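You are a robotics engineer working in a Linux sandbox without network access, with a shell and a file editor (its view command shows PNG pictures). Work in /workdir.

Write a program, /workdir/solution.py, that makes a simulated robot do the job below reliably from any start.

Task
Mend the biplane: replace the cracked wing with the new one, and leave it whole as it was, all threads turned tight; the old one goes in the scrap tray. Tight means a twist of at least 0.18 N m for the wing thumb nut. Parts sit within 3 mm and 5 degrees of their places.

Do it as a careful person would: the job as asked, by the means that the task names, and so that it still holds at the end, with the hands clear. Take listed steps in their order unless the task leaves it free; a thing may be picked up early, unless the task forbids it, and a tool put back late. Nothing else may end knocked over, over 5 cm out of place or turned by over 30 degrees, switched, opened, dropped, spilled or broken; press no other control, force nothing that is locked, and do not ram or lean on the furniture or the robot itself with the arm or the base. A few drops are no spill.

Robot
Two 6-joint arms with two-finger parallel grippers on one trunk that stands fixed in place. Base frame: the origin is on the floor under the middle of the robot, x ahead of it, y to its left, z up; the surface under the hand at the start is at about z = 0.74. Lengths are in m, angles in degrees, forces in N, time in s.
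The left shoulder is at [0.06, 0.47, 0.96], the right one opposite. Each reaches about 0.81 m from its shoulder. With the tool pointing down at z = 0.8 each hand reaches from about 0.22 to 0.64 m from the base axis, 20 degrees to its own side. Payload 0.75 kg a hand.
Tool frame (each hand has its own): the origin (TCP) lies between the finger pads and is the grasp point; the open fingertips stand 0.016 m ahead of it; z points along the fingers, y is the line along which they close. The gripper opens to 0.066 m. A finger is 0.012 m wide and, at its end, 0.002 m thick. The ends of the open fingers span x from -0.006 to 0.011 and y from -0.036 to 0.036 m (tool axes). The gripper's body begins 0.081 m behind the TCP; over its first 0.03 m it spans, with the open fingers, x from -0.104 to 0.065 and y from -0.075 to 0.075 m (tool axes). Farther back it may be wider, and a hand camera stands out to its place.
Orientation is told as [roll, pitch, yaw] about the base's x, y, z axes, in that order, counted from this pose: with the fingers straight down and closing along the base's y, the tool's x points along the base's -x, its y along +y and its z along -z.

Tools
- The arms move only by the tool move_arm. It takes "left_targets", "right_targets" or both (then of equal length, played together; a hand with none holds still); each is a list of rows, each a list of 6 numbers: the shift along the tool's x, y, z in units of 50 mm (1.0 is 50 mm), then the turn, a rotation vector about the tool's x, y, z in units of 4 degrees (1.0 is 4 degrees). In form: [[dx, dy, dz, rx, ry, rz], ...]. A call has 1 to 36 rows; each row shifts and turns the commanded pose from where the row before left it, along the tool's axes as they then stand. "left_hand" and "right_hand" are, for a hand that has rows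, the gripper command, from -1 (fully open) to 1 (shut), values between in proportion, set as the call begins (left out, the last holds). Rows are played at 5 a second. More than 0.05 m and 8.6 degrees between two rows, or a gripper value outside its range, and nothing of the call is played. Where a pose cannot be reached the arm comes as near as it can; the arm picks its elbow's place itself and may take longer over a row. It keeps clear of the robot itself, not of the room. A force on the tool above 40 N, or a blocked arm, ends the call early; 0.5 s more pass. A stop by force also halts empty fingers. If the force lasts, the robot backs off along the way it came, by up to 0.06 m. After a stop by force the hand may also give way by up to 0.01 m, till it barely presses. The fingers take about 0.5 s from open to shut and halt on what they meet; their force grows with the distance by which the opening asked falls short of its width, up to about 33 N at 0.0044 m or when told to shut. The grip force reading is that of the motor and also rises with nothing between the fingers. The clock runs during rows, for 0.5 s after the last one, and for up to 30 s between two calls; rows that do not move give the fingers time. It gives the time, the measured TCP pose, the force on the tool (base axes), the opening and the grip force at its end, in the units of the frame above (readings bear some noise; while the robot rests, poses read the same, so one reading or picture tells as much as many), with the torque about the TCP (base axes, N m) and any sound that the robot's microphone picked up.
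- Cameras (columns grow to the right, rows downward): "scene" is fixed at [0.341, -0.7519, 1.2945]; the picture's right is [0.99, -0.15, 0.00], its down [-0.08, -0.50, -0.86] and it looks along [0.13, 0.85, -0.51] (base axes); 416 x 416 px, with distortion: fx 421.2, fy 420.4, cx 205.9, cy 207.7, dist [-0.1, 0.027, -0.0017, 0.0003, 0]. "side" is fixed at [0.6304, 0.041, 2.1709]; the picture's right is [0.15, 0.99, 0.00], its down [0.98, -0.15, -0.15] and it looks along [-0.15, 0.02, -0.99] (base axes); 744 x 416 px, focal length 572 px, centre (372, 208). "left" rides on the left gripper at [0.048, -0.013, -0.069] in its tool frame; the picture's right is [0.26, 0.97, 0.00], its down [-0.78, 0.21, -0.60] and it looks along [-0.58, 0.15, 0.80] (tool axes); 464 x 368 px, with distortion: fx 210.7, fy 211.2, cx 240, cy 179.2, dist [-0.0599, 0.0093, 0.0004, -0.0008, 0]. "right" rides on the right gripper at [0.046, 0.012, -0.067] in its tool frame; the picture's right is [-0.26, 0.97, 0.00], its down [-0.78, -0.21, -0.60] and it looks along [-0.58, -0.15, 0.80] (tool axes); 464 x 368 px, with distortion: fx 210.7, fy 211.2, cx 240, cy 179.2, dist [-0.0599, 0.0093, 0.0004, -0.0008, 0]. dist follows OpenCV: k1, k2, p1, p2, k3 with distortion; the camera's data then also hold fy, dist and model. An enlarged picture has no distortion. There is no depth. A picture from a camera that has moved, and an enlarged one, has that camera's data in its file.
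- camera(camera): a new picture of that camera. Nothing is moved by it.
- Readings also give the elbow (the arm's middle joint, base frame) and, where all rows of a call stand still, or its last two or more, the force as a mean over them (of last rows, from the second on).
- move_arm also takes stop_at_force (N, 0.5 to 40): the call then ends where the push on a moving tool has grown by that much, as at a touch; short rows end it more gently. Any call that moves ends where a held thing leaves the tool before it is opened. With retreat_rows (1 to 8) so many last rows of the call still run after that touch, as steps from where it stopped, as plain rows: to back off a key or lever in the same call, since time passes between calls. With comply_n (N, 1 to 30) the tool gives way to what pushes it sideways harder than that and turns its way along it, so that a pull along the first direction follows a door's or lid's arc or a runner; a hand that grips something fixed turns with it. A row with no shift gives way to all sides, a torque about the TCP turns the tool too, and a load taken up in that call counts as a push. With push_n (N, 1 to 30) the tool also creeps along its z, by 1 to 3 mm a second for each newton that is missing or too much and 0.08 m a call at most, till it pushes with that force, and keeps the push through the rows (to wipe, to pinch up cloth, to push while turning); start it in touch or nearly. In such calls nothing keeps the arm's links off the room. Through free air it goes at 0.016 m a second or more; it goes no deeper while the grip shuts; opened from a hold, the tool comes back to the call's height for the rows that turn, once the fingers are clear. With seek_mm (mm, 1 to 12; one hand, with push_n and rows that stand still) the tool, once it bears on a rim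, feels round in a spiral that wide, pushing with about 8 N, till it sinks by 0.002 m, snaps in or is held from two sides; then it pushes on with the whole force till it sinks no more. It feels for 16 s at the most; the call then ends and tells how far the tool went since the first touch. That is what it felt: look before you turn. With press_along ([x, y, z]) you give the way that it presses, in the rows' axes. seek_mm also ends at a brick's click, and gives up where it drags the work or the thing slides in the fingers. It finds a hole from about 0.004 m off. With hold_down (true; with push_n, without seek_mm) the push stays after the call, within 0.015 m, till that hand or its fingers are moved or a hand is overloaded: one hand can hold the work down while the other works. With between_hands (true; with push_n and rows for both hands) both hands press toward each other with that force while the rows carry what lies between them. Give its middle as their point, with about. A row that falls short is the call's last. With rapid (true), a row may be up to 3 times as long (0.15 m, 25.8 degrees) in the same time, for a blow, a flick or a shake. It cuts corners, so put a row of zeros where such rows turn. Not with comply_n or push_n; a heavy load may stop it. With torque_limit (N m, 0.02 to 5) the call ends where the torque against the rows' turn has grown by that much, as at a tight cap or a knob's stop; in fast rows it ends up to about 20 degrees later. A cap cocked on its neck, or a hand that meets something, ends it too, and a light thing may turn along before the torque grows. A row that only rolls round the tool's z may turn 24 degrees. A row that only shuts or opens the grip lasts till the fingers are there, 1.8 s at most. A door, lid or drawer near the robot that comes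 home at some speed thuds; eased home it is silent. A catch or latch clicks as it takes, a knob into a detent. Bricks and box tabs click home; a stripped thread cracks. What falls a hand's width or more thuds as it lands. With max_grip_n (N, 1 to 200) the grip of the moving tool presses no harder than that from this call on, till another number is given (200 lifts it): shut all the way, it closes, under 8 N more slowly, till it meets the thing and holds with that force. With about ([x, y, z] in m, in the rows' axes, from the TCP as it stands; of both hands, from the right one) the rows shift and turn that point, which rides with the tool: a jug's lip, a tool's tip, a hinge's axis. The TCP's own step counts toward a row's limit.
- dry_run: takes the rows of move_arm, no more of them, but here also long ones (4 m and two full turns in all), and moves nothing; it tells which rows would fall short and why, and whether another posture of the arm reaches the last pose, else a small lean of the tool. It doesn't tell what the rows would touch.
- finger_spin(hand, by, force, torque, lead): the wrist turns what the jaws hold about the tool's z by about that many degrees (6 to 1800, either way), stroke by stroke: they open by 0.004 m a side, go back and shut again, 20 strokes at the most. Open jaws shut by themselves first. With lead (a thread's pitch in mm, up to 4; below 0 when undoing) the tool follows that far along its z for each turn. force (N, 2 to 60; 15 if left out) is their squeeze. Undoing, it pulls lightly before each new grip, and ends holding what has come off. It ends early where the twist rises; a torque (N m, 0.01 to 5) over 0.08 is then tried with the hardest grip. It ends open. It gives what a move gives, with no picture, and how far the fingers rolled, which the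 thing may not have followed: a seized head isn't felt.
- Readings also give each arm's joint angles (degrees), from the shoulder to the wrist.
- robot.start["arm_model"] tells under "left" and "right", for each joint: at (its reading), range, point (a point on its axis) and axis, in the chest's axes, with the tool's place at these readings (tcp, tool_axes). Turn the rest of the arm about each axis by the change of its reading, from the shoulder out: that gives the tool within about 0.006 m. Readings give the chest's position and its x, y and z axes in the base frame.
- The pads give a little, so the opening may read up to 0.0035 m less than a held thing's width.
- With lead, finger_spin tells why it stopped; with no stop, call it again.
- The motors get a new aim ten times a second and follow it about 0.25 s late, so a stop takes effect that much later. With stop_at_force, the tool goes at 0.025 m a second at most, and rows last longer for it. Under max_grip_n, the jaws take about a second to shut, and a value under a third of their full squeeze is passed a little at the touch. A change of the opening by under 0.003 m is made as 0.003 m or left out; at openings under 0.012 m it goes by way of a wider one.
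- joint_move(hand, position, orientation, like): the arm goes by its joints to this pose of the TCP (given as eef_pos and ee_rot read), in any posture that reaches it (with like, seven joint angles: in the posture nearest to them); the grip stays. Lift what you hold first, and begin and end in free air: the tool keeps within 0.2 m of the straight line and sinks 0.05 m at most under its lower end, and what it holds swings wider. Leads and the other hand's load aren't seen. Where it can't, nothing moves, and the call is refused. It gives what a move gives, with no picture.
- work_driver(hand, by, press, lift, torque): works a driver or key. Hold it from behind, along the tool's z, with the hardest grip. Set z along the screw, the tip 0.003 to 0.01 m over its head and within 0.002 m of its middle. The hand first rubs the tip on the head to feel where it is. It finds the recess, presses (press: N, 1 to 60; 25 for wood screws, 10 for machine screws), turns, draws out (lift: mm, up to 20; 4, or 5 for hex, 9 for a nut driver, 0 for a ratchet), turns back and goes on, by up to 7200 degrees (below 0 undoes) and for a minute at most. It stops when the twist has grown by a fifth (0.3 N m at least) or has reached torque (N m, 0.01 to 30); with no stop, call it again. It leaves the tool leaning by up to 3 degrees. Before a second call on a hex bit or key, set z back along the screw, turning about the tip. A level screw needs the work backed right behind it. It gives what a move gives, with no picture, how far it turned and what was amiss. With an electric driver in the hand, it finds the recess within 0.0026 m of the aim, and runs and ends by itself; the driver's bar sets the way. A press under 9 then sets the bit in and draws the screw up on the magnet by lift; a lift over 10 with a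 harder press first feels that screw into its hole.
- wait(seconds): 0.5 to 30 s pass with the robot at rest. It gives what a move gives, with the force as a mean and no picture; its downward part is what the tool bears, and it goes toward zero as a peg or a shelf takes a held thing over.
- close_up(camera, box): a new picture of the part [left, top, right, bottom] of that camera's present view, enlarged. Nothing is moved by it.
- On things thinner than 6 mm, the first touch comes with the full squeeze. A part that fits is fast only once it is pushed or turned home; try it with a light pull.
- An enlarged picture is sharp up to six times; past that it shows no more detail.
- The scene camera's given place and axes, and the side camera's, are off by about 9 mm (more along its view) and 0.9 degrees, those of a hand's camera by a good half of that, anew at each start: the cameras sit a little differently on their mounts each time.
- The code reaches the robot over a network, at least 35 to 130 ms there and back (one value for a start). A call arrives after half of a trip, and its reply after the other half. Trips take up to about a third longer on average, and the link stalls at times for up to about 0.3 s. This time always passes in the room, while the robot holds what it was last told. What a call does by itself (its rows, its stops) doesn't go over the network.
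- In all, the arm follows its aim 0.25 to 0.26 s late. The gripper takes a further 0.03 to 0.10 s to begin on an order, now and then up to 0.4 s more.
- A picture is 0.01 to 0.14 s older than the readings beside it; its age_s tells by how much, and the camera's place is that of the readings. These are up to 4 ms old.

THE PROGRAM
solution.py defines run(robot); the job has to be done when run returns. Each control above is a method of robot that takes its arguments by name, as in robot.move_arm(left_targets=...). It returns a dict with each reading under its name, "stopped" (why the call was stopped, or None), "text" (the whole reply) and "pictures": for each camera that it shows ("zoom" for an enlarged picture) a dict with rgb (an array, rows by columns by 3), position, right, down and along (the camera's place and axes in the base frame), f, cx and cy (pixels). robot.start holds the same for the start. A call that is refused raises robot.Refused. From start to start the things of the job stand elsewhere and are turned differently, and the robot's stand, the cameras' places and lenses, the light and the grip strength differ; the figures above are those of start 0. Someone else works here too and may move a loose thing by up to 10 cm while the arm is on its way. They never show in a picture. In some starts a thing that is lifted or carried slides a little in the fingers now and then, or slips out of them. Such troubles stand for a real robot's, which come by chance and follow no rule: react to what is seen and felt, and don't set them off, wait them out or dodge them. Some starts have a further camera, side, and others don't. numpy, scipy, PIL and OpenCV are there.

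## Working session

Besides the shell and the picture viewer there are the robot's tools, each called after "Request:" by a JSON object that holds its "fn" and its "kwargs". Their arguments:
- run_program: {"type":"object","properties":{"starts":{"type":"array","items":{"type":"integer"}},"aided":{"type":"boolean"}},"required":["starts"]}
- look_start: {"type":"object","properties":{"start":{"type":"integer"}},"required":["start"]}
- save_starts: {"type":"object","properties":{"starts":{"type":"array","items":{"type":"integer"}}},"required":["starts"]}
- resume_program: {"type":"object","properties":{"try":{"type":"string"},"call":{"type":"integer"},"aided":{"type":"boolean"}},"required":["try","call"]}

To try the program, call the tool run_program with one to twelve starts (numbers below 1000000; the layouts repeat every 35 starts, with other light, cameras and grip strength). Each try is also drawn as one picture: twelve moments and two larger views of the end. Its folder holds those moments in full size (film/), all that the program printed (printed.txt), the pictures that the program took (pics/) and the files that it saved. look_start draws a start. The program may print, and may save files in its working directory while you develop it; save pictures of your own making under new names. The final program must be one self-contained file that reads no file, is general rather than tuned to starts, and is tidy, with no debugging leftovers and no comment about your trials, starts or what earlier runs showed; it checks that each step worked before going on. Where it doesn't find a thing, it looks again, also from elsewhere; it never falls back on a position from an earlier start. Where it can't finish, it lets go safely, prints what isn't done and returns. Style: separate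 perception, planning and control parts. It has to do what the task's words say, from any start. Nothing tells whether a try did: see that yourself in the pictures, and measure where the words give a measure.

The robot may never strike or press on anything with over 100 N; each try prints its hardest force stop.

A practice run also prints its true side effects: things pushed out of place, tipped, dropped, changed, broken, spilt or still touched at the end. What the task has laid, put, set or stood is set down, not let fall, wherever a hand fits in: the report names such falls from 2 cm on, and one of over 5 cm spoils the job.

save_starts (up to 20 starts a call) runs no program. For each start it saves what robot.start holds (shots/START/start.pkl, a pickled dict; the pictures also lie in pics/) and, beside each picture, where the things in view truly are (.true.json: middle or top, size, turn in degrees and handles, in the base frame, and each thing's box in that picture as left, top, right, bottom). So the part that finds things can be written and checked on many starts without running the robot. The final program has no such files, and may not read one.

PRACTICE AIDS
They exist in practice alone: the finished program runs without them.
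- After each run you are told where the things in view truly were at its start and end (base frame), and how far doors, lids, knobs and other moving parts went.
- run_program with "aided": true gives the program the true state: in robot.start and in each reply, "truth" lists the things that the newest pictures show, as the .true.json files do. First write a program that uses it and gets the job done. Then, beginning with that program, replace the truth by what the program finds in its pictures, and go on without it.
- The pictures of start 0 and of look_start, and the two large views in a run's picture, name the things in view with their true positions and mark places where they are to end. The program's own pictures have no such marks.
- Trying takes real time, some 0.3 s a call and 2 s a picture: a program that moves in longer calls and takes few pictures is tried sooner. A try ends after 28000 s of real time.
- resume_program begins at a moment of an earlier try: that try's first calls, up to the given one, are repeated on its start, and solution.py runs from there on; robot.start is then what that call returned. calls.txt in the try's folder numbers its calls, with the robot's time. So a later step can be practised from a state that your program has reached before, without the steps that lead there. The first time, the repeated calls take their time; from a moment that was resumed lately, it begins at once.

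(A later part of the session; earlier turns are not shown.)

```bash
cd /workdir && ls && wc -l src/*.py && cat build.sh e.py sum.sh && cat src/a_geometry.py src/b_kit.py
```

```text
an.py
blob.py
blob.txt
build.sh
dev.py
e.py
ed.py
kin.py
last.sh
lg.py
lint.py
mont.py
old
pics
runs
shots
solution.py
src
start0
sum.sh
t1.py
t10.py
t11.py
t12.py
t13.py
t14.py
t15.py
t16.py
t17.py
t18.py
t19.py
t2.py
t20.py
t21.py
t22.py
t23.py
t24.py
t25.py
t26.py
t27.py
t28.py
t29.py
t3.py
t30.py
t4.py
t5.py
t6.py
t7.py
t8.py
t9.py
tmp
tr.py
vis0.py
xlib.py
   92 src/a_geometry.py
  232 src/b_kit.py
  154 src/c_vision.py
   91 src/d_map.py
  104 src/e_chart.py
  192 src/f_eyes.py
   67 src/g_arm.py
  276 src/h_hand.py
  119 src/i_plan.py
   78 src/j_scout.py
  182 src/k_work.py
  152 src/l_nut.py
   42 src/m_scrap.py
  150 src/n_job.py
   58 src/z_dev.py
 1989 total
cat src/[a-z]_*.py blob.txt e.py > solution.py
def experiment(job):
    job.run()
# usage: sh sum.sh RUNGLOB [extra grep -v pattern]
for x in runs/$1*; do echo "== $x"; grep -v -E " move | update | servo [0-9]| load |guess|facing|spot${2:+|$2}" $x/out.txt | grep -v -E '^ +(File|[~^]|[a-z])' | cut -c1-190; done
import cv2
import numpy as np
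from scipy.ndimage import map_coordinates
from scipy.spatial import ConvexHull
from scipy.spatial.transform import Rotation

# =============================================================================
# Geometry helpers. Poses are 4x4 matrices, lengths metres, yaws degrees.
# =============================================================================

MM = 0.001
TOOL_DOWN = np.diag([-1.0, 1.0, -1.0])


def pose(rotation=None, position=(0.0, 0.0, 0.0)):
    matrix = np.eye(4)
    matrix[:3, 3] = position
    if rotation is not None:
        matrix[:3, :3] = rotation
    return matrix


def shift(x=0.0, y=0.0, z=0.0):
    return pose(None, (x, y, z))


def turn(axis, degrees):
    return pose(Rotation.from_euler(axis, degrees, degrees=True).as_matrix())


def flat(x, y, z, yaw):
    """A level pose."""
    return shift(x, y, z) @ turn("z", yaw)


def down(x, y, z, yaw, lean=0.0):
    """A pose of the tool that points down, leaning about the line along which the fingers close."""
    return flat(x, y, z, yaw) @ turn("y", lean) @ pose(TOOL_DOWN)


def inverse(matrix):
    rotation = matrix[:3, :3].T
    return pose(rotation, -rotation @ matrix[:3, 3])


def apply(matrix, points):
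    return np.asarray(points, float) @ matrix[:3, :3].T + matrix[:3, 3]


def from_vector(vector):
    """The pose of a shift and a rotation vector."""
    return pose(cv2.Rodrigues(np.array(vector[3:], float))[0], vector[:3])


def to_vector(matrix):
    return np.r_[matrix[:3, 3], Rotation.from_matrix(matrix[:3, :3]).as_rotvec()]


def difference(goal, now):
    """Shift and rotation vector from one pose to another, in base axes."""
    return np.r_[goal[:3, 3] - now[:3, 3], Rotation.from_matrix(goal[:3, :3] @ now[:3, :3].T).as_rotvec()]


def orthonormal(matrix):
    u, _, v = np.linalg.svd(matrix)
    return u @ v


def yaw_of(matrix):
    return bearing(matrix[:2, 0])


def tilt_of(matrix):
    return float(np.degrees(np.arccos(np.clip(abs(matrix[2, 2]), 0.0, 1.0))))


def at_height(matrix, z):
    return shift(z=z - matrix[2, 3]) @ matrix


def bearing(vector):
    return float(np.degrees(np.arctan2(vector[1], vector[0])))


def wrap(degrees, period=360.0):
    return (degrees + period / 2) % period - period / 2


def norm(vector):
    return float(np.linalg.norm(vector))


# =============================================================================
# The kit: shapes of the things, in millimetres. A part's origin is the middle
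# of the hole in its top face, with x along the wings' span and y to the tail.
# =============================================================================

TABLE = 0.74

# Weights of red, green and blue under which an edge shows best.
YELLOW, RED, BLUE = (0.4, 0.4, -0.8), (0.7, -0.9, 0.2), (-0.6, 0.0, 0.6)
SILVER, ORANGE, GREY = (-0.3, 0.0, 1.0), (1.0, -0.5, -0.5), (0.45, 0.35, 0.2)


def segment(a, b, side, colour, step=2.0, trim=0.8):
    """Samples of a straight edge: point, tangent, the side on which the colour is stronger, the colour."""
    a, b = np.array(a, float), np.array(b, float)
    length = norm(b - a)
    tangent = (b - a) / length
    count = max(1, round((length - 2 * trim) / step))
    along = trim + (np.arange(count) + 0.5) / count * (length - 2 * trim)
    side = np.array(side, float) - tangent * (tangent @ side)
    return [np.r_[(a + tangent * d) * MM, tangent, side / norm(side), colour] for d in along]


def arc(radius, z, degrees, outward, colour):
    """Samples of a level circle about the origin."""
    return [np.r_[radius * c * MM, radius * s * MM, z * MM, -s, c, 0, outward * c, outward * s, 0, colour]
            for c, s in zip(np.cos(np.radians(degrees)), np.sin(np.radians(degrees)))]


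def hole_edges(radius, colour, z=0.0):
    return arc(radius, z, np.arange(0, 360, 20), 1, colour)


def rounded(half_x, half_y, radius):
    """The corners of a rounded rectangle, counter-clockwise."""
    corners = []
    for quarter, (a, b) in enumerate(((1, 1), (-1, 1), (-1, -1), (1, -1))):
        for angle in np.radians(90 * quarter + np.array([0, 30, 60, 90])):
            corners.append((a * (half_x - radius) + radius * np.cos(angle), b * (half_y - radius) + radius * np.sin(angle)))
    return np.array(corners)


def block(x, y, z):
    """The corners, in metres, of a box with these three ranges."""
    return np.array([(a, b, c) for a in x for b in y for c in z]) * MM


def outline_edges(outline, colour, step, z=0.0):
    """Samples of each side of a level, counter-clockwise polygon."""
    return [segment((*a, z), (*b, z), (a[1] - b[1], b[0] - a[0], 0), colour, step, 0.4)
            for a, b in zip(outline, np.roll(outline, -1, 0))]


def prism(outline, height):
    return np.array([(x, y, z) for x, y in outline for z in (0, -height)]) * MM


class Shape:
    """What a thing looks like: a level patch of its paint, the convex solids that it fills, and its edges."""

    def __init__(self, paint, patch, solids, samples=(), symmetry=180.0, patch_height=0.0):
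        self.paint, self.patch, self.patch_height = paint, patch * MM, patch_height * MM
        self.solids, self.samples, self.symmetry = solids, np.array(samples), symmetry

    def edges(self, eye):
        """The edges that show from this point."""
        return self.samples

    def fine_yaws(self):
        """The turns to try round a good guess; a near-round thing may have any."""
        return np.arange(-15, 15, 3) if self.symmetry < 90 else (0, -1.5, 1.5, -3, 3)


def wing_shape(half_span, strutted, cracked_at=np.inf):
    edges = hole_edges(3.3, YELLOW)
    for a in (1, -1):
        for b in (1, -1):
            edges += segment((0, b * 23, 0), (a * (half_span - 22), b * 23, 0), (0, -b, 0), YELLOW, step=3)
            middle = np.array([a * (half_span - 15), b * 8, 0])
            tip = [middle + 15 * np.array([a * np.cos(t), b * np.sin(t), 0]) for t in np.radians([0, 30, 60])]
            for p, q in zip(tip, tip[1:]):
                edges += segment(p, q, middle - p, YELLOW)
            if not strutted:
                edges += segment((a * (62 + b * 3.4), -12.4, 0), (a * (62 + b * 3.4), 12.4, 0), (a * b, 0, 0), YELLOW)
                edges += segment((a * 58.6, b * 12.4, 0), (a * 65.4, b * 12.4, 0), (0, b, 0), YELLOW)
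        edges += segment((a * half_span, -8, 0), (a * half_span, 8, 0), (-a, 0, 0), YELLOW)
        for inset, side in ((22.35, -a), (13.5, a)):
            x = a * (half_span - inset)
            edges += segment((x, -20.5, 0), (x, 20.5, 0), (side, 0, 0), YELLOW)
    solids = [block((-half_span, half_span), (-23, 23), (-6, 0))]
    solids += [block((x - 3, x + 3), (-12, 12), (-48, -6)) for x in (-62, 62) if strutted]
    return Shape("yellow", rounded(half_span, 23, 15), solids, [edge for edge in edges if edge[0] < cracked_at * MM],
                 symmetry=360.0 if np.isfinite(cracked_at) else 180.0)


def nut_shape():
    angles = np.radians(np.arange(0, 360, 30))
    knob = 14.05 * np.c_[np.cos(angles), np.sin(angles)]
    edges = sum(outline_edges(knob, YELLOW, 1.6), hole_edges(3.15, YELLOW))
    return Shape("yellow", knob, [prism(knob, 9)], edges, symmetry=30.0)


def tray_shape():
    rim = rounded(135, 60, 14)
    return Shape("orange", rim, [], sum(outline_edges(rim, ORANGE, 6), []))


class Cabin(Shape):
    """A block with a rounded top edge, known by its silhouette."""

    FILLET = 1.7 * MM

    def __init__(self):
        outline = rounded(12.1, 22.65, 4.1)
        super().__init__("red", outline, [prism(outline, 36)], hole_edges(3.0, RED, z=-1.6))
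        self.tops, self.feet = (outline_edges(outline, RED, 1.5, z) for z in (0, -36))
        self.corners = [segment((*p, 0), (*p, -36), (*-p, 0), RED, 3, 3) for p in outline]

    def edges(self, eye):
        facing = [(eye - side[0][:3]) @ side[0][6:9] < 0 for side in self.tops]
        tops, others = [], list(self.samples)
        for k, faces_eye in enumerate(facing):
            tops += [] if faces_eye else self.tops[k]
            others += (self.feet[k] if faces_eye else []) + (self.corners[k] if faces_eye != facing[k - 1] else [])
        tops = np.array(tops)
        outward = np.cross(tops[:, 3:6], eye - tops[:, :3])
        tops[:, :3] += self.FILLET * (tops[:, 6:9] - (0, 0, 1) + outward / np.linalg.norm(outward, axis=1)[:, None])
        return np.vstack([tops, others])


class Fuselage(Shape):
    """The origin is at the foot of the stud, on the floor of the notch that takes the lower wing."""

    def __init__(self):
        tailplane = np.array([(43, 112), (43, 127), (-43, 127), (-43, 112), (-9, 100), (9, 100)])
        solids = [block((-9, 9), (-56, -23.5), (-10, 21.8)), block((-9, 9), (23.5, 98), (-10, 21.8)),
                  block((-9, 9), (105, 132), (10, 50)), block((-3, 3), (-3, 3), (0, 59)),
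                  block((-36, 36), (-65, -57), (5, 25)), block((-55, 55), (-51, 100), (-58, -46))]
        super().__init__("yellow", tailplane, solids, symmetry=360.0, patch_height=17.6)
        self.flanks = {}
        for s in (1, -1):
            x, tops = s * 8.9, ((-50, -26), (26, 92))
            near, far = segment((x, -21, 0), (x, 21, 0), (0, 0, -1), BLUE), []
            for front, back in tops:
                near += segment((x, front, 21.8), (x, back, 21.8), (s, 0, -1), BLUE)
                far += segment((x, front, 21.8), (x, back, 21.8), (s, 0, 0), GREY, step=4)
            for y in (-23.5, 23.5):
                near += segment((x, y, 3), (x, y, 20), (0, y, 0), BLUE, step=1.5)
            tail = segment((s * 24, 127.2, 17.6), (s * 38, 127.2, 17.6), (0, -1, 0), YELLOW, step=1.5)
            tail += segment((s * 16, 102.7, 17.6), (s * 37, 110.5, 17.6), (0, 1, 0), YELLOW)
            tail += segment((s * 43.5, 113, 17.6), (s * 43.5, 121, 17.6), (-s, 0, 0), YELLOW)
            self.flanks[s] = near, far, tail

    def edges(self, eye):
        edges = []
        for s, (near, far, tail) in self.flanks.items():
            edges += tail + (near if s * eye[0] > 20 * MM else far if s * eye[0] < 9 * MM else [])
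        toward, fan = bearing(eye), np.linspace(-75, 75, 9)
        edges += arc(3, 49, toward + fan, -1, SILVER) + arc(3, 57.8, toward + 180 + fan, -1, SILVER)
        for angle in np.radians([toward - 90, toward + 90]):
            rim = 3 * np.array([np.cos(angle), np.sin(angle), 0])
            edges += segment(rim + (0, 0, 49), rim + (0, 0, 57), -rim, SILVER, step=1.0)
        return np.array(edges)


class Fingers:
    """The fingers at an opening, in the tool's frame."""

    LINES = (((8.52, 2.51, 15.0), (13.19, 12.45, -8.0), (1, 0.3, 0.3), 2.0),
             ((8.0, 0.05, 16.06), (-1.0, -0.1, 15.9), (0, -1, 0.3), 1.0),
             ((-2.47, 0.19, 13.0), (-21.63, 5.55, -40.0), (-0.5, -1, 0.3), 3.0))
    CORNERS = ((8.5, 0, 16), (8.5, 2.5, 16), (-2, 0, 16), (-2, 2.5, 16), (20, 26, -40), (20, 60, -50),
               (-30, 7, -62), (-30, 60, -62), (-22, 5, -40))

    def __init__(self, opening):
        self.samples, self.solids = [], []
        gap = np.array([0, opening / MM / 2, 0])
        for mirror in np.array([(1, 1, 1), (1, -1, 1)]):
            self.solids.append((self.CORNERS + gap) * mirror * MM)
            for a, b, side, step in self.LINES:
                self.samples += segment((a + gap) * mirror, (b + gap) * mirror, side * mirror, GREY, step, 0.5)

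    def edges(self, eye):
        return np.array(self.samples)


class Thing:
    """A thing of the job: the height of its origin, the thing that it is mounted on, and its slant if it lies askew."""

    def __init__(self, name, shape, level):
        self.name, self.shape, self.level = name, shape, level
        self.carrier, self.slant = None, None


class Part(Thing):
    """A thing that goes on the stud, with its top at `seat` above the table and a hole `bore` long.

    With its top at `gate` it enters the notch, the slots or the thread.
    It is held across `width`, with the TCP `aside` from its hole and the fingertips `depth` under its top.
    """

    def __init__(self, name, shape, seat, gate, height, bore, width, aside, depth):
        super().__init__(name, shape, TABLE + seat * MM)
        self.seat, self.gate = self.level, TABLE + gate * MM
        self.height, self.bore, self.width, self.aside, self.depth = np.array([height, bore, width, aside, depth]) * MM


STUD_TIP, NOTCH_FLOOR, FUSELAGE_TOP = TABLE + 0.117, TABLE + 0.058, TABLE + 0.080
REST_TOP, TRAY_RIM, TRAY_FLOOR = TABLE + 0.014, TABLE + 0.022, TABLE + 0.004


class Kit:
    def __init__(self):
        self.plane = Thing("biplane", Fuselage(), NOTCH_FLOOR)
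        self.tray = Thing("scrap tray", tray_shape(), TRAY_RIM)
        self.old_wing = Part("cracked wing", wing_shape(100, False, cracked_at=38), 64, 86, 6, 6, 46, 28, 17)
        self.new_wing = Part("new wing", wing_shape(100, False), 64, 86, 6, 6, 46, 28, 17)
        self.cabin = Part("cabin", Cabin(), 100, 116, 36, 36, 45, 3, 16.5)
        self.upper_wing = Part("upper wing", wing_shape(112, True), 106, 112, 48, 6, 46, 28, 17)
        self.nut = Part("thumb nut", nut_shape(), 119, 125, 13, 13, 28, 0, 10.8)
        self.parts = [self.old_wing, self.new_wing, self.cabin, self.upper_wing, self.nut]
        self.wings = [self.old_wing, self.new_wing, self.upper_wing]
        self.things = [self.plane, self.tray] + self.parts
        self.new_wing.level = REST_TOP + self.new_wing.height
        for part in (self.old_wing, self.cabin, self.upper_wing, self.nut):
            part.carrier = self.plane

    def mounted(self):
        """The parts on the plane, from the bottom up."""
        return [part for part in self.parts if part.carrier is self.plane]
```

```bash
cd /workdir && cat src/g_arm.py src/h_hand.py
```

```text
# =============================================================================
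# Control: kinematics and motion of one hand
# =============================================================================

JOINTS = [0, 1, 3, 4, 5, 6]
STRAIGHT_ELBOW = np.radians(14.0)


class Kinematics:
    """Forward and inverse kinematics of one arm, from the model that the robot gives."""

    def __init__(self, start, side):
        model = start["arm_model"][side]
        chest = pose(orthonormal(np.array(start["chest axes"], float).T), start["chest position"])
        self.at = np.radians(model["at"])[JOINTS]
        self.limits = np.radians(model["range"])[JOINTS]
        self.points = apply(chest, np.array(model["point"])[JOINTS])
        axes = np.array(model["axis"])[JOINTS] @ chest[:3, :3].T
        self.axes = axes / np.linalg.norm(axes, axis=1)[:, None]
        self.tool = chest @ pose(orthonormal(np.array(model["tool_axes"]).T), model["tcp"])
        self.shoulder = self.points[1]
        self.roll_sign = np.sign(self.axes[5] @ self.tool[:3, 2])
        self.hand_length = norm(self.tool[:3, 3] - self.points[4])

    def forward(self, joints, with_jacobian=False):
        chain, axes, points = np.eye(4), [], []
        for axis, point, angle in zip(self.axes, self.points, joints - self.at):
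            axes.append(chain[:3, :3] @ axis)
            points.append(apply(chain, point))
            rotation = cv2.Rodrigues(axis * angle)[0]
            chain = chain @ pose(rotation, point - rotation @ point)
        tool = chain @ self.tool
        if not with_jacobian:
            return tool
        return tool, np.vstack([np.cross(axes, tool[:3, 3] - np.array(points)).T, np.transpose(axes)])

    def inverse(self, goal, seed):
        joints = np.array(seed, float)
        for _ in range(40):
            tool, jacobian = self.forward(joints, True)
            error = difference(goal, tool)
            if abs(error).max() < 2e-6:
                break
            step = np.linalg.solve(jacobian.T @ jacobian + 1e-6 * np.eye(6), jacobian.T @ error)
            joints += step * min(1.0, 0.4 / abs(step).max())
            joints[2] = max(joints[2], STRAIGHT_ELBOW)
        return joints

    def posture(self, goal):
        """The elbow-up joint angles for a pose, with the wrist bent its usual way."""
        wrist = goal[:3, 3] - self.hand_length * goal[:3, 2] - self.shoulder
        base = np.arctan2(wrist[1], wrist[0]) * np.sign(self.axes[0, 2])
        seed = np.r_[base, np.radians([25.0, 80.0, 0.0, 75.0, 0.0])]
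        tool = self.forward(seed)
        seed[5] = np.radians(yaw_of(inverse(tool) @ goal)) * self.roll_sign
        joints = self.inverse(goal, seed)
        joints[3:] = wrap(joints[3:], 2 * np.pi)
        if joints[4] < 0:
            joints[3:] = wrap(joints[3:] * (1, -1, 1) + (np.pi, 0, np.pi), 2 * np.pi)
        return self.inverse(goal, joints)

    def allows(self, joints, margin=0.0):
        slack = np.radians(1.0 + margin)
        inside = (joints > self.limits[:, 0] + slack).all() and (joints < self.limits[:, 1] - slack).all()
        return bool(inside and joints[2] > STRAIGHT_ELBOW + 4 * slack)


class Setback(Exception):
    """A step did not work."""


class Lost(Setback):
    """A thing is not where it was last seen."""

    def __init__(self, thing, last_place, why="is not where it was last seen"):
        super().__init__(f"the {thing.name} {why}")
        self.thing, self.last_place = thing, last_place


class Dropped(Lost):
    """A part has left the fingers."""

    def __init__(self, part, last_place):
        super().__init__(part, last_place, "slipped out of the fingers")


class Link:
    """The connection to the robot; keeps the newest readings."""

    def __init__(self, robot):
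        self.robot, self.start, self.readings = robot, robot.start, robot.start

    def call(self, name, **arguments):
        try:
            reply = getattr(self.robot, name)(**arguments)
        except self.robot.Refused as refusal:
            raise Setback(f"the robot refused {name}: {refusal}")
        if "left_eef_pos" in reply:
            self.readings = reply
        return reply

    def picture(self, camera):
        return View(self.call("camera", camera=camera)["pictures"][camera])


MOST_ROWS, ROW_SHIFT, ROW_TURN = 36, 0.049, np.radians(8.5)
ROW_UNITS = np.array([0.05] * 3 + [np.radians(4.0)] * 3)
STILL = np.zeros(6)
OPEN = 0.066
HOVER = 5.5 * MM

# How far each joint trails its aim: by friction when it turns, and under the arm's weight.
FRICTION = np.radians([0.1, 0.8, 0.43, 0.13, 0.17, 0.16])
SAG_SHOULDER, SAG_ELBOW = np.radians([-0.76, -0.62, -0.27]), np.radians([0.0, -0.48, 0.0])
BEARS_WEIGHT = np.array([0, 1, 1, 0, 1, 0])
JOINT_STIFFNESS, WRIST_STIFFNESS = 220.0, 0.175  # N m a radian, N m a degree
TAP = np.array([0.0025, 0.0025, 0.006])


class Hand:
    """Moves one tool to true poses, through the errors of its readings and the friction of its joints."""

    def __init__(self, link, world, side):
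        self.link, self.world, self.side = link, world, side
        self.arm = Kinematics(link.start, side)
        self.sign = np.sign(self.arm.shoulder[1])
        self.load, self.load_pose = None, None
        self._joints, self.trim = (None, None), np.zeros(6)
        self.aim = self.command(self.joints())
        view = View(link.start["pictures"][side])
        self.mount = find_mount(view, self.reading("width"), inverse(self.read_pose()) @ view.given)

    def reading(self, name):
        return self.link.readings[f"{self.side}_{name}"]

    def read_pose(self):
        rotation = Rotation.from_euler("xyz", self.reading("ee_rot"), degrees=True).as_matrix()
        return pose(rotation @ TOOL_DOWN, self.reading("eef_pos"))

    def joints(self):
        if self._joints[0] is not self.link.readings:
            seed = np.radians(self.reading("joint angles"))[JOINTS]
            self._joints = (self.link.readings, self.arm.inverse(self.read_pose(), seed))
        return self._joints[1]

    def pose(self, errors=None, joints=None):
        """Where the tool truly is, as far as is known."""
        errors = self.world.arm_errors(self.side) if errors is None else errors
        joints = self.joints() if joints is None else joints
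        return self.arm.forward(joints + errors[:6]) @ from_vector(errors[6:])

    def wrist_roll(self, goal=None):
        """How far the wrist is rolled about the tool's z, now or at a pose."""
        joints = self.joints() if goal is None else self.joints_for(goal)
        return float(np.degrees(joints[5]) * self.arm.roll_sign)

    def miss(self, goal):
        return difference(goal, self.pose())

    def joints_for(self, goal):
        """The joint readings at which the tool truly has this pose."""
        errors = self.world.arm_errors(self.side)
        return self.arm.posture(goal @ inverse(from_vector(errors[6:]))) - errors[:6]

    def reaches(self, goal, margin=0.0):
        joints = self.joints_for(goal)
        return norm(difference(goal, self.pose(joints=joints))) < 1e-3 and self.arm.allows(joints, margin)

    def radius(self, point):
        return norm((point - self.arm.shoulder)[:2])

    def outward(self, point):
        """The level direction from the shoulder to a point."""
        return turn("z", bearing(point - self.arm.shoulder))[:3, 0]

    def within_reach(self, goal):
        """The pose, drawn toward the shoulder as far as it takes to reach it."""
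        for distance in np.arange(0.0, 0.3, 0.01):
            nearer = shift(*-distance * self.outward(goal[:3, 3])) @ goal
            if self.reaches(nearer, margin=0.5):
                return nearer
        return goal

    def follow(self, aims):
        """Take the aim through these poses; tells whether it got to the last."""
        rows, last = [], self.aim
        for aim in aims:
            start, step = last, to_vector(inverse(last) @ aim)
            parts = int(max(norm(step[:3]) / ROW_SHIFT, norm(step[3:]) / ROW_TURN)) + 1
            for k in range(1, parts + 1):
                following = start @ from_vector(step * k / parts)
                rows.append(to_vector(inverse(last) @ following))
                last = following
        return self.play(rows)

    def play(self, rows, **options):
        """Play rows of shifts and rotation vectors; tells whether they ran to their end."""
        for first in range(0, len(rows), MOST_ROWS):
            batch = np.array(rows[first:first + MOST_ROWS])
            reply = self.link.call("move_arm", **{f"{self.side}_targets": (batch / ROW_UNITS).tolist()}, **options)
            for row in batch:
                self.aim = self.aim @ from_vector(row)
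            cut_short = bool(reply["stopped"]) or "out of reach" in reply["text"]
            if cut_short:
                trace("CUT", extra(reply))  #DEV
                self.aim = self.read_pose() @ turn("z", self.twist() / WRIST_STIFFNESS * bool(self.load))
            if self.load and self.reading("width") < self.load.width - 8 * MM:
                part, self.load = self.load, None
                raise Dropped(part, self.pose() @ self.load_pose)
            if cut_short:
                return False
        return True

    def sag(self, joints):
        """What the aim needs beyond these joint angles to bear the arm's weight."""
        levers = np.sin(np.cumsum(joints[[1, 2, 4]]))
        return self.trim + (0, SAG_SHOULDER @ levers, SAG_ELBOW @ levers, 0, 0, 0)

    def command(self, joints, directions=0.0):
        """The aim that brings the joints to these angles when they turn in these directions."""
        return self.arm.forward(joints + self.sag(joints) + FRICTION * directions)

    def path(self, target, step):
        """Joint angles along a straight line of the tool."""
        start = self.joints()
        ends = [self.arm.forward(joints)[:3, 3] for joints in (start, target)]
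        turns = [self.arm.forward(start + (target - start) * t) for t in np.linspace(0, 1, 5)]
        angle = sum(norm(difference(a, b)[3:]) for a, b in zip(turns, turns[1:]))
        count = int(max(norm(ends[1] - ends[0]) / step, angle / np.radians(7.5))) + 1
        path = []
        for t in np.arange(count + 1) / count:
            blend = start + (target - start) * t
            path.append(self.arm.inverse(pose(self.arm.forward(blend)[:3, :3], ends[0] * (1 - t) + ends[1] * t), blend))
        return path

    def move(self, goal, step=0.03, free=True):
        """Go straight to a pose. A move that is not `free` may end against something."""
        if not self.reaches(goal):
            raise Setback(f"the {self.side} hand does not reach {goal[:3, 3].round(3)}")
        path = self.path(self.joints_for(goal), step)
        directions = [np.clip((b - a) * (len(path) - 1) / np.radians(0.15), -1, 1) for a, b in zip(path, path[1:])]
        aims = [self.command(joints, way) for joints, way in zip(path[1:], directions)]
        complete = self.follow(aims + [aims[-1], self.command(path[-1])])
        trace("move", self.side, goal[:3, 3] * 1000, self.miss(goal) * S6, self.reading("ft_force"))  #DEV
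        if not complete or norm(self.miss(goal)[:3]) > 0.02:
            raise Setback(f"the {self.side} hand was held up on its way")
        if free and tilt_of(goal) < 10:
            moved = BEARS_WEIGHT * (abs(path[-1] - path[0]) > np.radians(1.0))
            self.trim = np.clip(self.trim + 0.2 * moved * np.clip(path[-1] - self.joints(), -0.01, 0.01), -0.012, 0.012)

    def rise(self, height):
        if self.pose()[2, 3] < height - 0.01:
            self.move(self.within_reach(at_height(self.pose(), height)))

    def travel(self, goal, height):
        """Go to a pose, or as near as the arm reaches, by way of this height unless it is close by."""
        way = self.miss(goal)
        if norm(way[:2]) + 0.1 * norm(way[3:]) > 0.025:
            self.rise(height)
            if goal[2, 3] < height - 0.01:
                self.move(self.within_reach(at_height(goal, height)), step=0.045)
        self.move(self.within_reach(goal))

    def servo(self, goal, tolerance, rise=MM, twist=1.0, tries=12, point=(0.0, 0.0, 0.0)):
        """Tap the arm through its joints' friction till this point of the tool is where it belongs.

        The tool's pose comes from the function `goal`. Tells whether it got there.
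        """
        axes = turn("z", bearing(self.pose()[:3, 3] - self.arm.shoulder))[:3, :3]
        limits = np.array([tolerance, tolerance, rise])
        strength, before, moves = np.ones(3), None, 0
        for count in range(tries + 1):
            error = (apply(goal(), point) - apply(self.pose(), point)) @ axes
            twisted = abs(self.miss(goal())[3:]).max() / np.radians(twist)
            off = abs(error) > limits
            far = twisted > 1 or (abs(error) > limits + 2 * MM).any()
            if count == tries or not (off.any() or far and moves < 3):
                break
            if far and moves < 3:
                if moves == 2 and (twisted > 2 or norm(error) > 6 * MM):
                    trace("RESYNC", self.miss(goal()) * S6)  #DEV
                    self.aim = self.command(self.joints())
                self.move(goal(), free=False)
                before, moves = None, moves + 1
                continue
            if before is not None:
                progress = (before - error) * np.sign(before) / np.maximum(abs(before), 1e-6)
                change = np.where(progress < 0.3, 1.25, np.where(progress > 1.5, 0.75, 1.0))
                strength *= np.where(abs(before) > limits, change, 1.0)
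            tap = off * np.sign(error) * np.minimum((TAP + 1.5 * abs(error)) * strength, 3 * TAP)
            centre = self.command(self.joints())
            self.follow([shift(*(axes @ tap)) @ centre, centre])
            before = error
        trace("servo FAILED" if off.any() else "servo", count, moves, error * 1000, np.degrees(self.miss(goal())[3:]))  #DEV
        return not off.any()

    def before_dip(self, goal):
        """A pose, as near the present height as is safe, from which a dip ends at the goal."""
        depth = np.clip(self.pose()[2, 3] - goal[2, 3], HOVER - MM, HOVER + MM)
        joints = self.joints_for(goal)
        joints[1] += depth / self.arm.forward(joints, True)[1][2, 1]
        return self.pose(joints=joints)

    def dip(self, depth):
        """Sink by the shoulder alone, which keeps the tool from straying sideways; it gives way to what it meets."""
        joints = self.joints()
        shoulder = np.eye(6)[1]
        angle = -depth / self.arm.forward(joints, True)[1][2, 1]
        aims = [self.command(joints + shoulder * angle * t, shoulder * np.sign(angle)) for t in (0.0, 0.25, 0.5, 0.75, 1.0, 1.0)]
        self.follow(aims)

    def press(self, joints, force):
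        """Lean straight down with about this force, from the posture of these joint angles; the wrist keeps its roll."""
        _, jacobian = self.arm.forward(joints, True)
        start = self.arm.inverse(self.aim, self.joints())
        end = np.r_[(joints + self.sag(joints) - jacobian[2] * force / JOINT_STIFFNESS * (0, 1, 1, 0, 0, 0))[:5], start[5]]
        self.follow([self.arm.forward(start + (end - start) * t) for t in (1 / 3, 2 / 3, 1)])

    def roll(self, degrees, rate=23.5, **options):
        """Turn the tool about its own axis, by `rate` degrees a row; tells whether it turned all the way."""
        count = int(abs(degrees) / rate) + 1
        return self.play([[0, 0, 0, 0, 0, np.radians(degrees / count)]] * count, **options)

    def twist(self):
        """The torque with which the wrist rolls the tool, by its motor."""
        return -float(np.dot(self.reading("torque"), self.read_pose()[:3, 2]))

    def grip(self, part, place):
        """Shut the fingers on a part that has this pose."""
        self.set_grip(0.0)
        if abs(self.reading("width") - part.width) > 4 * MM:
            self.set_grip(OPEN)
            raise Setback(f"the fingers did not close on the {part.name}")
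        self.load, self.load_pose = part, inverse(self.pose()) @ place

    def let_go(self, width=OPEN):
        self.load = None
        self.set_grip(width)

    def set_grip(self, width):
        self.play([STILL], **{f"{self.side}_hand": float(np.clip(1 - 2 * width / OPEN, -1, 1))})
```

```bash
cd /workdir && cat src/i_plan.py src/j_scout.py src/k_work.py
```

```text
# =============================================================================
# Planning: grasps, and room on the table
# =============================================================================

FINGERTIP = 16 * MM
TRANSIT = TABLE + 0.19
EASY_REACH = 0.548


def lattice(x, y, z):
    """Points, in metres, that cover a level rectangle given in millimetres."""
    xs, ys = (np.linspace(low, high, int((high - low) / 20) + 2) for low, high in (x, y))
    return np.array([(a, b, z) for a in xs for b in ys]) * MM


def underside(part):
    corners = np.vstack(part.shape.solids) / MM
    return lattice(*zip(corners.min(0)[:2], corners.max(0)[:2]), corners[:, 2].min())


FINGERTIPS = lattice((-6, 11), (-38, 38), 16)
HAND_POINTS = np.vstack([FINGERTIPS, lattice((-25, 20), (-62, 62), -8), lattice((-104, 70), (-75, 75), -58)])


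def grasp(part, flip=0.0, lean=0.0, depth=None):
    """The tool's pose in a part's frame, with the fingertips kept off the table."""
    depth = min(depth or part.depth, part.level - TABLE - MM) - 6 * MM * abs(np.sin(np.radians(lean)))
    return turn("z", flip) @ down(part.aside, 0, -depth, 0, lean) @ shift(z=-FINGERTIP)


def turns_of(shape):
    return np.arange(0.0, 360.0, min(shape.symmetry, 180.0))


class Room:
    """What stands on the table, and the spots that are kept for parts."""

    LEVELS = np.array([0.0, 0.031, 0.05, 0.12])

    def __init__(self, world):
        self.world, self.heights, self.spots = world, np.zeros(CELLS.shape[:2], np.float32), {}

    @staticmethod
    def mark(heights, corners):
        cells = np.rint((corners[:, :2] - CELLS[0, 0]) / CELL).astype(np.int32)
        covered = np.zeros(heights.shape, np.uint8)
        cv2.fillConvexPoly(covered, cv2.convexHull(np.ascontiguousarray(cells[:, ::-1])), 1)
        np.maximum(heights, covered * (corners[:, 2].max() - TABLE), out=heights)

    def distances(self, but=(), on_bare_table=False):
        """For each level, how far each cell is from anything that stands higher."""
        heights = self.heights * (on_bare_table | (self.heights > self.LEVELS[-1]))
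        places = {thing: self.world.place(thing) for thing in self.world.known}
        for thing, place in list(places.items()) + list(self.spots.items()) * on_bare_table:
            if thing not in but:
                for solid in thing.shape.solids:
                    self.mark(heights, apply(place, solid))
                if on_bare_table and isinstance(thing, Part) and not thing.carrier:
                    self.mark(heights, apply(place, lattice((-45, 45), (-45, 45), 0)))
        return CELL * np.array([cv2.distanceTransform((heights <= level).astype(np.uint8), cv2.DIST_L2, 5) for level in self.LEVELS])

    def clearance(self, distances, points):
        cells = np.clip(np.rint((points[..., :2] - CELLS[0, 0]) / CELL).astype(int), 0, np.array(CELLS.shape[:2]) - 1)
        levels = np.maximum(np.searchsorted(self.LEVELS, points[..., 2] - TABLE - 5 * MM) - 1, 0)
        return distances[levels, cells[..., 0], cells[..., 1]].min(-1)

    def comfort(self, hand, tool, distances, lift=0.0):
        """How well a hand can work at this pose, and rise from it; the more the better."""
        if not (hand.reaches(tool, margin=1.0) and hand.reaches(shift(z=lift) @ tool, margin=0.5)):
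            return -np.inf
        roll = abs(hand.wrist_roll(tool))
        stretch = hand.radius(tool[:3, 3] - hand.arm.hand_length * tool[:3, 2])
        room = min(self.clearance(distances, apply(tool, HAND_POINTS)), 0.02)
        return 10 * room - 3 * max(stretch - 0.52, 0) - 0.001 * max(roll - 90, 0) - 0.02 * max(roll - 160, 0)

    def best_tool(self, hand, tools, but, lift=0.0):
        distances = self.distances(but)
        scores = [self.comfort(hand, tool, distances, lift) for tool in tools]
        if max(scores) == -np.inf:
            raise Setback(f"the {hand.side} hand does not reach {tools[0][:3, 3].round(3)}")
        return int(np.argmax(scores))

    def choose_grasp(self, hand, part, seats):
        """The grasp that suits where the part is, and one of the poses that it is to have on the stud."""
        place = self.world.place(part)
        distances = self.distances(but=[thing for thing in self.world.known if thing is part or thing.carrier or thing is part.carrier])
        lift = TRANSIT - part.seat
        for leans in ((0,), (12, -12, 24, -24)):
            options = [grasp(part, flip, lean) for flip in turns_of(part.shape) for lean in leans]
            scores = [self.comfort(hand, place @ option, distances, lift if part.carrier else 0.025)
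                      + max([self.comfort(hand, seat @ option, distances, lift) for seat in seats], default=0.0)
                      for option in options]
            if max(scores) > -np.inf:
                return options[int(np.argmax(scores))]
        raise Setback(f"the {part.name} is out of reach")

    def reserve(self, hand, part, near):
        """Keep a spot for a part where there is room for it and for the hand."""
        distances = self.distances(but=[part], on_bare_table=True)
        cells = CELLS[::2, ::2].reshape(-1, 2)
        cells = cells[distances[0, ::2, ::2].ravel() > 0.02]
        offsets = cells - hand.arm.shoulder[:2]
        radii, bearings = np.linalg.norm(offsets, axis=1), np.degrees(np.arctan2(offsets[:, 1], offsets[:, 0]))
        costs = 0.1 * np.maximum(abs(radii - 0.41) - 0.08, 0) + 0.02 * np.linalg.norm(cells - near[:2], axis=1)
        body = np.vstack([underside(part), apply(grasp(part), HAND_POINTS)])
        best_score, best = 0.0, None
        for yaw in np.arange(-180, 180, 15):
            place = flat(0, 0, TABLE + part.height, yaw)
            usable = np.flatnonzero((abs(radii - 0.41) < 0.13) & (abs(wrap(yaw - bearings)) < 95))
            points = apply(place, body) + np.pad(cells[usable], ((0, 0), (0, 1)))[:, None]
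            scores = np.minimum(self.clearance(distances, points), 0.04) - costs[usable]
            if len(usable) and scores.max() > best_score:
                best_score, best = scores.max(), shift(*cells[usable[np.argmax(scores)]]) @ place
        if best is None:
            raise Setback(f"there is no room on the table for the {part.name}")
        trace("spot", part.name, best[:3, 3] * 1000, round(yaw_of(best)), round(best_score, 3))  #DEV
        self.spots[part] = best


# =============================================================================
# Control: looking round
# =============================================================================

LOOKOUT = TABLE + 0.33


class Scout:
    """Takes the hands' cameras to where they show what is looked for."""

    def __init__(self, hands, eyes):
        self.hands, self.eyes, self.world = hands, eyes, eyes.world

    def nearer_hand(self, place):
        return min(self.hands, key=lambda hand: hand.radius(place[:3, 3]))

    def lookout(self, hand, ahead, inward, lean):
        x, y, _ = hand.arm.shoulder
        return down(x + ahead, y - hand.sign * inward, LOOKOUT, 0.0, lean)

    def rest(self, hand):
        goal = self.lookout(hand, 0.24, 0.0, 0.0)
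        if norm(hand.miss(goal)[:3]) > 0.03:
            hand.travel(goal, LOOKOUT)

    def clear_for(self, hand):
        for other in self.hands:
            if other is not hand:
                self.rest(other)

    def tour(self, hand):
        """Snapshots of the hand's half of the table."""
        self.clear_for(hand)
        shots = []
        for view in ((0.22, 0.37, 8), (0.25, 0.37, -22), (0.25, 0.0, -22), (0.22, 0.0, 8)):
            hand.travel(self.lookout(hand, *view), LOOKOUT)
            shots.append(Snapshot(hand))
        return shots

    def look_over(self, hand, place, roll=0.0):
        self.clear_for(hand)
        x, y, z = place[:3, 3]
        height = np.clip(z + 0.2, TRANSIT + 0.02, LOOKOUT)
        hand.travel(down(x, y, height, bearing(hand.outward(place[:3, 3])) + roll), height)
        return Snapshot(hand)

    def search(self, thing, shots, hand=None):
        """Look closely at each place where the snapshots suggest the thing; tells whether it was found."""
        tried = []
        for guess in self.eyes.guesses(shots, thing):
            if len(tried) < 4 and all(norm(guess[:2, 3] - place[:2, 3]) > 0.06 for place in tried):
                tried.append(guess)
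                looker = hand or self.nearer_hand(guess)
                if any(self.eyes.locate(self.look_over(looker, guess, roll), thing) for roll in (0.0, 50.0 * looker.sign)):
                    return True
        return False

    def find(self, thing, last_place, hand):
        """Find a thing anew: round its last place first, then all over the table."""
        for roll in (0.0, 70.0, -70.0):
            shot = self.look_over(hand, last_place, roll)
            if thing is not self.eyes.kit.plane:
                self.eyes.sight_plane(shot)
            if self.eyes.locate(shot, thing):
                return
        if not self.search(thing, self.tour(hand), hand) and not self.search(thing, [s for h in self.hands if h is not hand for s in self.tour(h)]):
            raise Setback(f"the {thing.name} is nowhere to be seen")

    def check(self, hand, thing):
        """Measure a thing, and what the hand holds, from where the hand is."""
        shot = Snapshot(hand)
        if hand.load:
            self.eyes.sight_load(shot)
        if not self.eyes.sight_any(shot, thing):
            raise Lost(thing, self.world.place(thing))
        return shot


# =============================================================================
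# Control: handling the parts
# =============================================================================

MOST_PIVOT = 8.0
SIDESTEPS = [turn("z", yaw) @ shift(x=size * MM) @ turn("z", -yaw)
             for size, yaws in ((0.0, (0, 0)), (0.9, (0, 180, 90, 270)), (1.7, (45, 225, 135, 315))) for yaw in yaws]
TWISTS = [turn("z", yaw) for yaw in (0.0, 0.7, -0.7, 1.5, -1.5, 2.5, -2.5)]


class Handler:
    """Picks parts up, sets them down, and threads them on the stud."""

    def __init__(self, kit, scout, room):
        self.kit, self.scout, self.room = kit, scout, room
        self.eyes, self.world = scout.eyes, scout.world
        self.taken_from, self.misses = {}, {}

    def seats(self, part):
        """The poses that a part may have on the stud."""
        plane, wing = self.world.place(self.kit.plane), self.eyes.top_wing()
        guide = self.world.place(wing) if wing and part is self.kit.upper_wing else plane
        seat = flat(plane[0, 3], plane[1, 3], part.seat, yaw_of(guide) + 180 * (guide[:3, 0] @ plane[:3, 0] < 0))
        keeps_its_way = part in (self.kit.cabin, self.kit.upper_wing)
        return [seat] if keeps_its_way else [seat @ turn("z", yaw) for yaw in turns_of(part.shape)]

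    def approach(self, hand, part, hold):
        """Bring the open hand to this pose in the part's frame, measuring on the way down."""
        self.scout.clear_for(hand)
        over = self.world.place(part) @ hold
        hand.travel(at_height(over, min(TRANSIT, over[2, 3] + 0.12)), TRANSIT)
        self.scout.check(hand, part)
        hand.travel(shift(z=0.025) @ self.world.place(part) @ hold, TRANSIT)
        self.scout.check(hand, part)
        goal = self.world.place(part) @ hold
        hand.move(goal, step=0.01, free=False)
        hand.servo(lambda: goal, MM, twist=1.5, tries=6)

    def pick(self, hand, part, seats=()):
        self.approach(hand, part, self.room.choose_grasp(hand, part, seats))
        place = self.world.place(part)
        hand.grip(part, place)
        hand.load_pose = shift(y=-hand.load_pose[1, 3]) @ hand.load_pose
        self.taken_from[part] = None if part.carrier or part.slant is not None else place
        carrier, part.carrier, part.slant = part.carrier, None, None
        self.world.forget(part)
        if carrier:
            self.world.loosen(carrier, 0.003, 3.0)
        self.lift(hand, TRANSIT if carrier else hand.pose()[2, 3] + 0.02)
        self.eyes.sight_load(Snapshot(hand))

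    def lift(self, hand, height):
        hand.move(hand.within_reach(at_height(hand.pose(), height)), step=0.008, free=False)

    def put(self, hand, place, floor):
        """Set the held part down with its top at this pose, on a floor of this height."""
        part = hand.load
        hand.travel(shift(z=0.02) @ place @ inverse(hand.load_pose), TRANSIT)
        self.eyes.sight_load(Snapshot(hand))
        goal = place @ inverse(hand.load_pose)
        goal = shift(z=max(floor - apply(goal, FINGERTIPS)[:, 2].min(), 0.0)) @ goal
        hand.move(shift(z=-MM) @ goal, step=0.005, free=False)
        if hand.miss(goal)[2] < -6 * MM:
            raise Setback(f"something is in the way of the {part.name}")
        laid = hand.pose() @ hand.load_pose
        hand.let_go(part.width + 0.014)
        part.level = floor + part.height
        self.world.put(part, laid, 0.003, 3.0)
        hand.move(hand.within_reach(shift(z=0.04) @ hand.pose()))
        hand.set_grip(OPEN)

    def park(self, hand):
        """Set the held part down where it came from, or on a free spot."""
        part, origin = hand.load, self.taken_from.pop(hand.load, None)
        if origin is None:
            self.room.reserve(hand, part, self.world.place(self.kit.plane)[:3, 3])
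        spot = self.room.spots[part] if origin is None else origin
        spots = [spot @ turn("z", yaw) for yaw in turns_of(part.shape)]
        best = self.room.best_tool(hand, [spot @ inverse(hand.load_pose) for spot in spots], but=[part])
        self.put(hand, spots[best], spot[2, 3] - part.height)
        self.room.spots.pop(part, None)
        self.scout.check(hand, part)

    def unload(self, hand):
        """Empty the hand, and take it up clear of the work."""
        if hand.load and not hand.load.carrier:
            if hand.pose()[2, 3] < TRANSIT - 0.01:
                self.lift(hand, TRANSIT)
            self.park(hand)
        elif hand.load or hand.reading("width") < OPEN - 3 * MM:
            hand.press(hand.joints(), 0.0)
            hand.let_go()
        hand.rise(TRANSIT)

    def height_of_load(self, hand):
        return (hand.pose() @ hand.load_pose)[2, 3]

    def line_up(self, hand, which, level, offset):
        """Bring the held part to where a dip takes its top to this level over the stud."""
        part = hand.load
        for count in range(4):
            self.scout.check(hand, self.kit.plane)
            contact = at_height(self.seats(part)[which], level) @ offset @ inverse(hand.load_pose)
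            mouth = apply(hand.load_pose, (0, 0, -part.bore))
            miss = apply(hand.before_dip(contact), mouth) - apply(hand.pose(), mouth)
            if count and norm(miss[:2]) < 0.65 * MM:
                break
            hand.servo(lambda: hand.before_dip(contact), 0.4 * MM, rise=1.5 * MM, twist=0.7, point=mouth)
        trace("lined up", count, miss * 1000, np.degrees(hand.miss(contact)[3:]))  #DEV

    def sink_past(self, hand, which, level, offsets, depth=3 * MM):
        """Lower the held part till its top is `depth` under a level at which it may catch."""
        part, catch = hand.load, (hand.load, level)
        for _ in range(5):
            if tilt_of(hand.load_pose) > MOST_PIVOT and self.taken_from.get(part) is not None and self.misses.get(catch):
                raise Setback(f"the {part.name} has turned in the fingers")
            hand.move(at_height(self.seats(part)[which], level + HOVER) @ inverse(hand.load_pose), step=0.005, free=False)
            self.line_up(hand, which, level, offsets[self.misses.get(catch, 0) % len(offsets)])
            probe(hand, part, "hover")  #DEV
            before = hand.load_pose
            for _ in range(2):
                hand.dip(self.height_of_load(hand) - (level - depth) + 2 * MM)
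                self.eyes.sight_load(Snapshot(hand))
                trace("dip", part.name, self.misses.get(catch, 0), round((level - self.height_of_load(hand)) * 1000, 1), "off", apply(inverse(self.seats(part)[which]) @ hand.pose() @ hand.load_pose, (0, 0, -part.bore))[:2] * 1000, "pivot", round(tilt_of(hand.load_pose), 1), hand.reading("ft_force"))  #DEV
                if self.height_of_load(hand) < level - depth:
                    return
                if tilt_of(inverse(before) @ hand.load_pose) > 3.0:
                    break
            probe(hand, part, "blocked")  #DEV
            self.misses[catch] = self.misses.get(catch, 0) + 1
            self.world.loosen(self.kit.plane, 0.001, 1.0)
        raise Setback(f"the {part.name} does not go on")

    def thread_on(self, hand):
        """Get the hole of the held part over the stud's tip; tells which of its seats it is to take."""
        part, plane = hand.load, self.kit.plane
        self.scout.clear_for(hand)
        clear = STUD_TIP + part.height + 0.012
        tools = [at_height(seat, clear) @ inverse(hand.load_pose) for seat in self.seats(part)]
        which = self.room.best_tool(hand, tools, but=self.world.known)
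        aside = shift(y=-0.06 * np.sign(hand.mount[1, 3]))
        hand.travel(tools[which] @ aside, TRANSIT)
        self.scout.check(hand, plane)
        hand.move(at_height(self.seats(part)[which], clear) @ inverse(hand.load_pose))
        self.scout.check(hand, plane)
        self.sink_past(hand, which, STUD_TIP + part.bore, SIDESTEPS)
        return which

    def settle(self, hand, which):
        """Slide the held part down the stud; tells whether it got to its seat."""
        part = hand.load
        for depth in (2 * MM, 4.5 * MM):
            hand.move(shift(z=-depth) @ self.seats(part)[which] @ inverse(hand.load_pose), step=0.004, free=False)
            self.eyes.sight_load(Snapshot(hand))
            trace("seat", part.name, round((self.height_of_load(hand) - part.seat) * 1000, 1), hand.reading("ft_force"))  #DEV
            if self.height_of_load(hand) < part.seat + 1.5 * MM:
                return True
        return False

    def mount(self, hand):
        part, plane = hand.load, self.kit.plane
        which = self.thread_on(hand)
        if not self.settle(hand, which):
            probe(hand, part, "caught")  #DEV
            self.world.loosen(plane, 0.002, 2.0)
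            self.sink_past(hand, which, part.gate, TWISTS)
            if not self.settle(hand, which):
                raise Setback(f"the {part.name} does not go down to its seat")
        hand.let_go()
        self.enter_mounted(part, self.seats(part)[which])
        hand.move(hand.within_reach(shift(z=0.04) @ hand.pose()))
        self.scout.check(hand, part)
        probe(hand, part, "released")  #DEV

    def enter_mounted(self, part, seat):
        relative = inverse(self.world.place(self.kit.plane)) @ seat
        part.carrier, part.level = self.kit.plane, part.seat
        self.taken_from.pop(part, None)
        self.world.put(part, turn("z", yaw_of(relative)), 0.3 * MM, 2.0)
        self.world.loosen(self.kit.plane, 0.003, 3.0)
```

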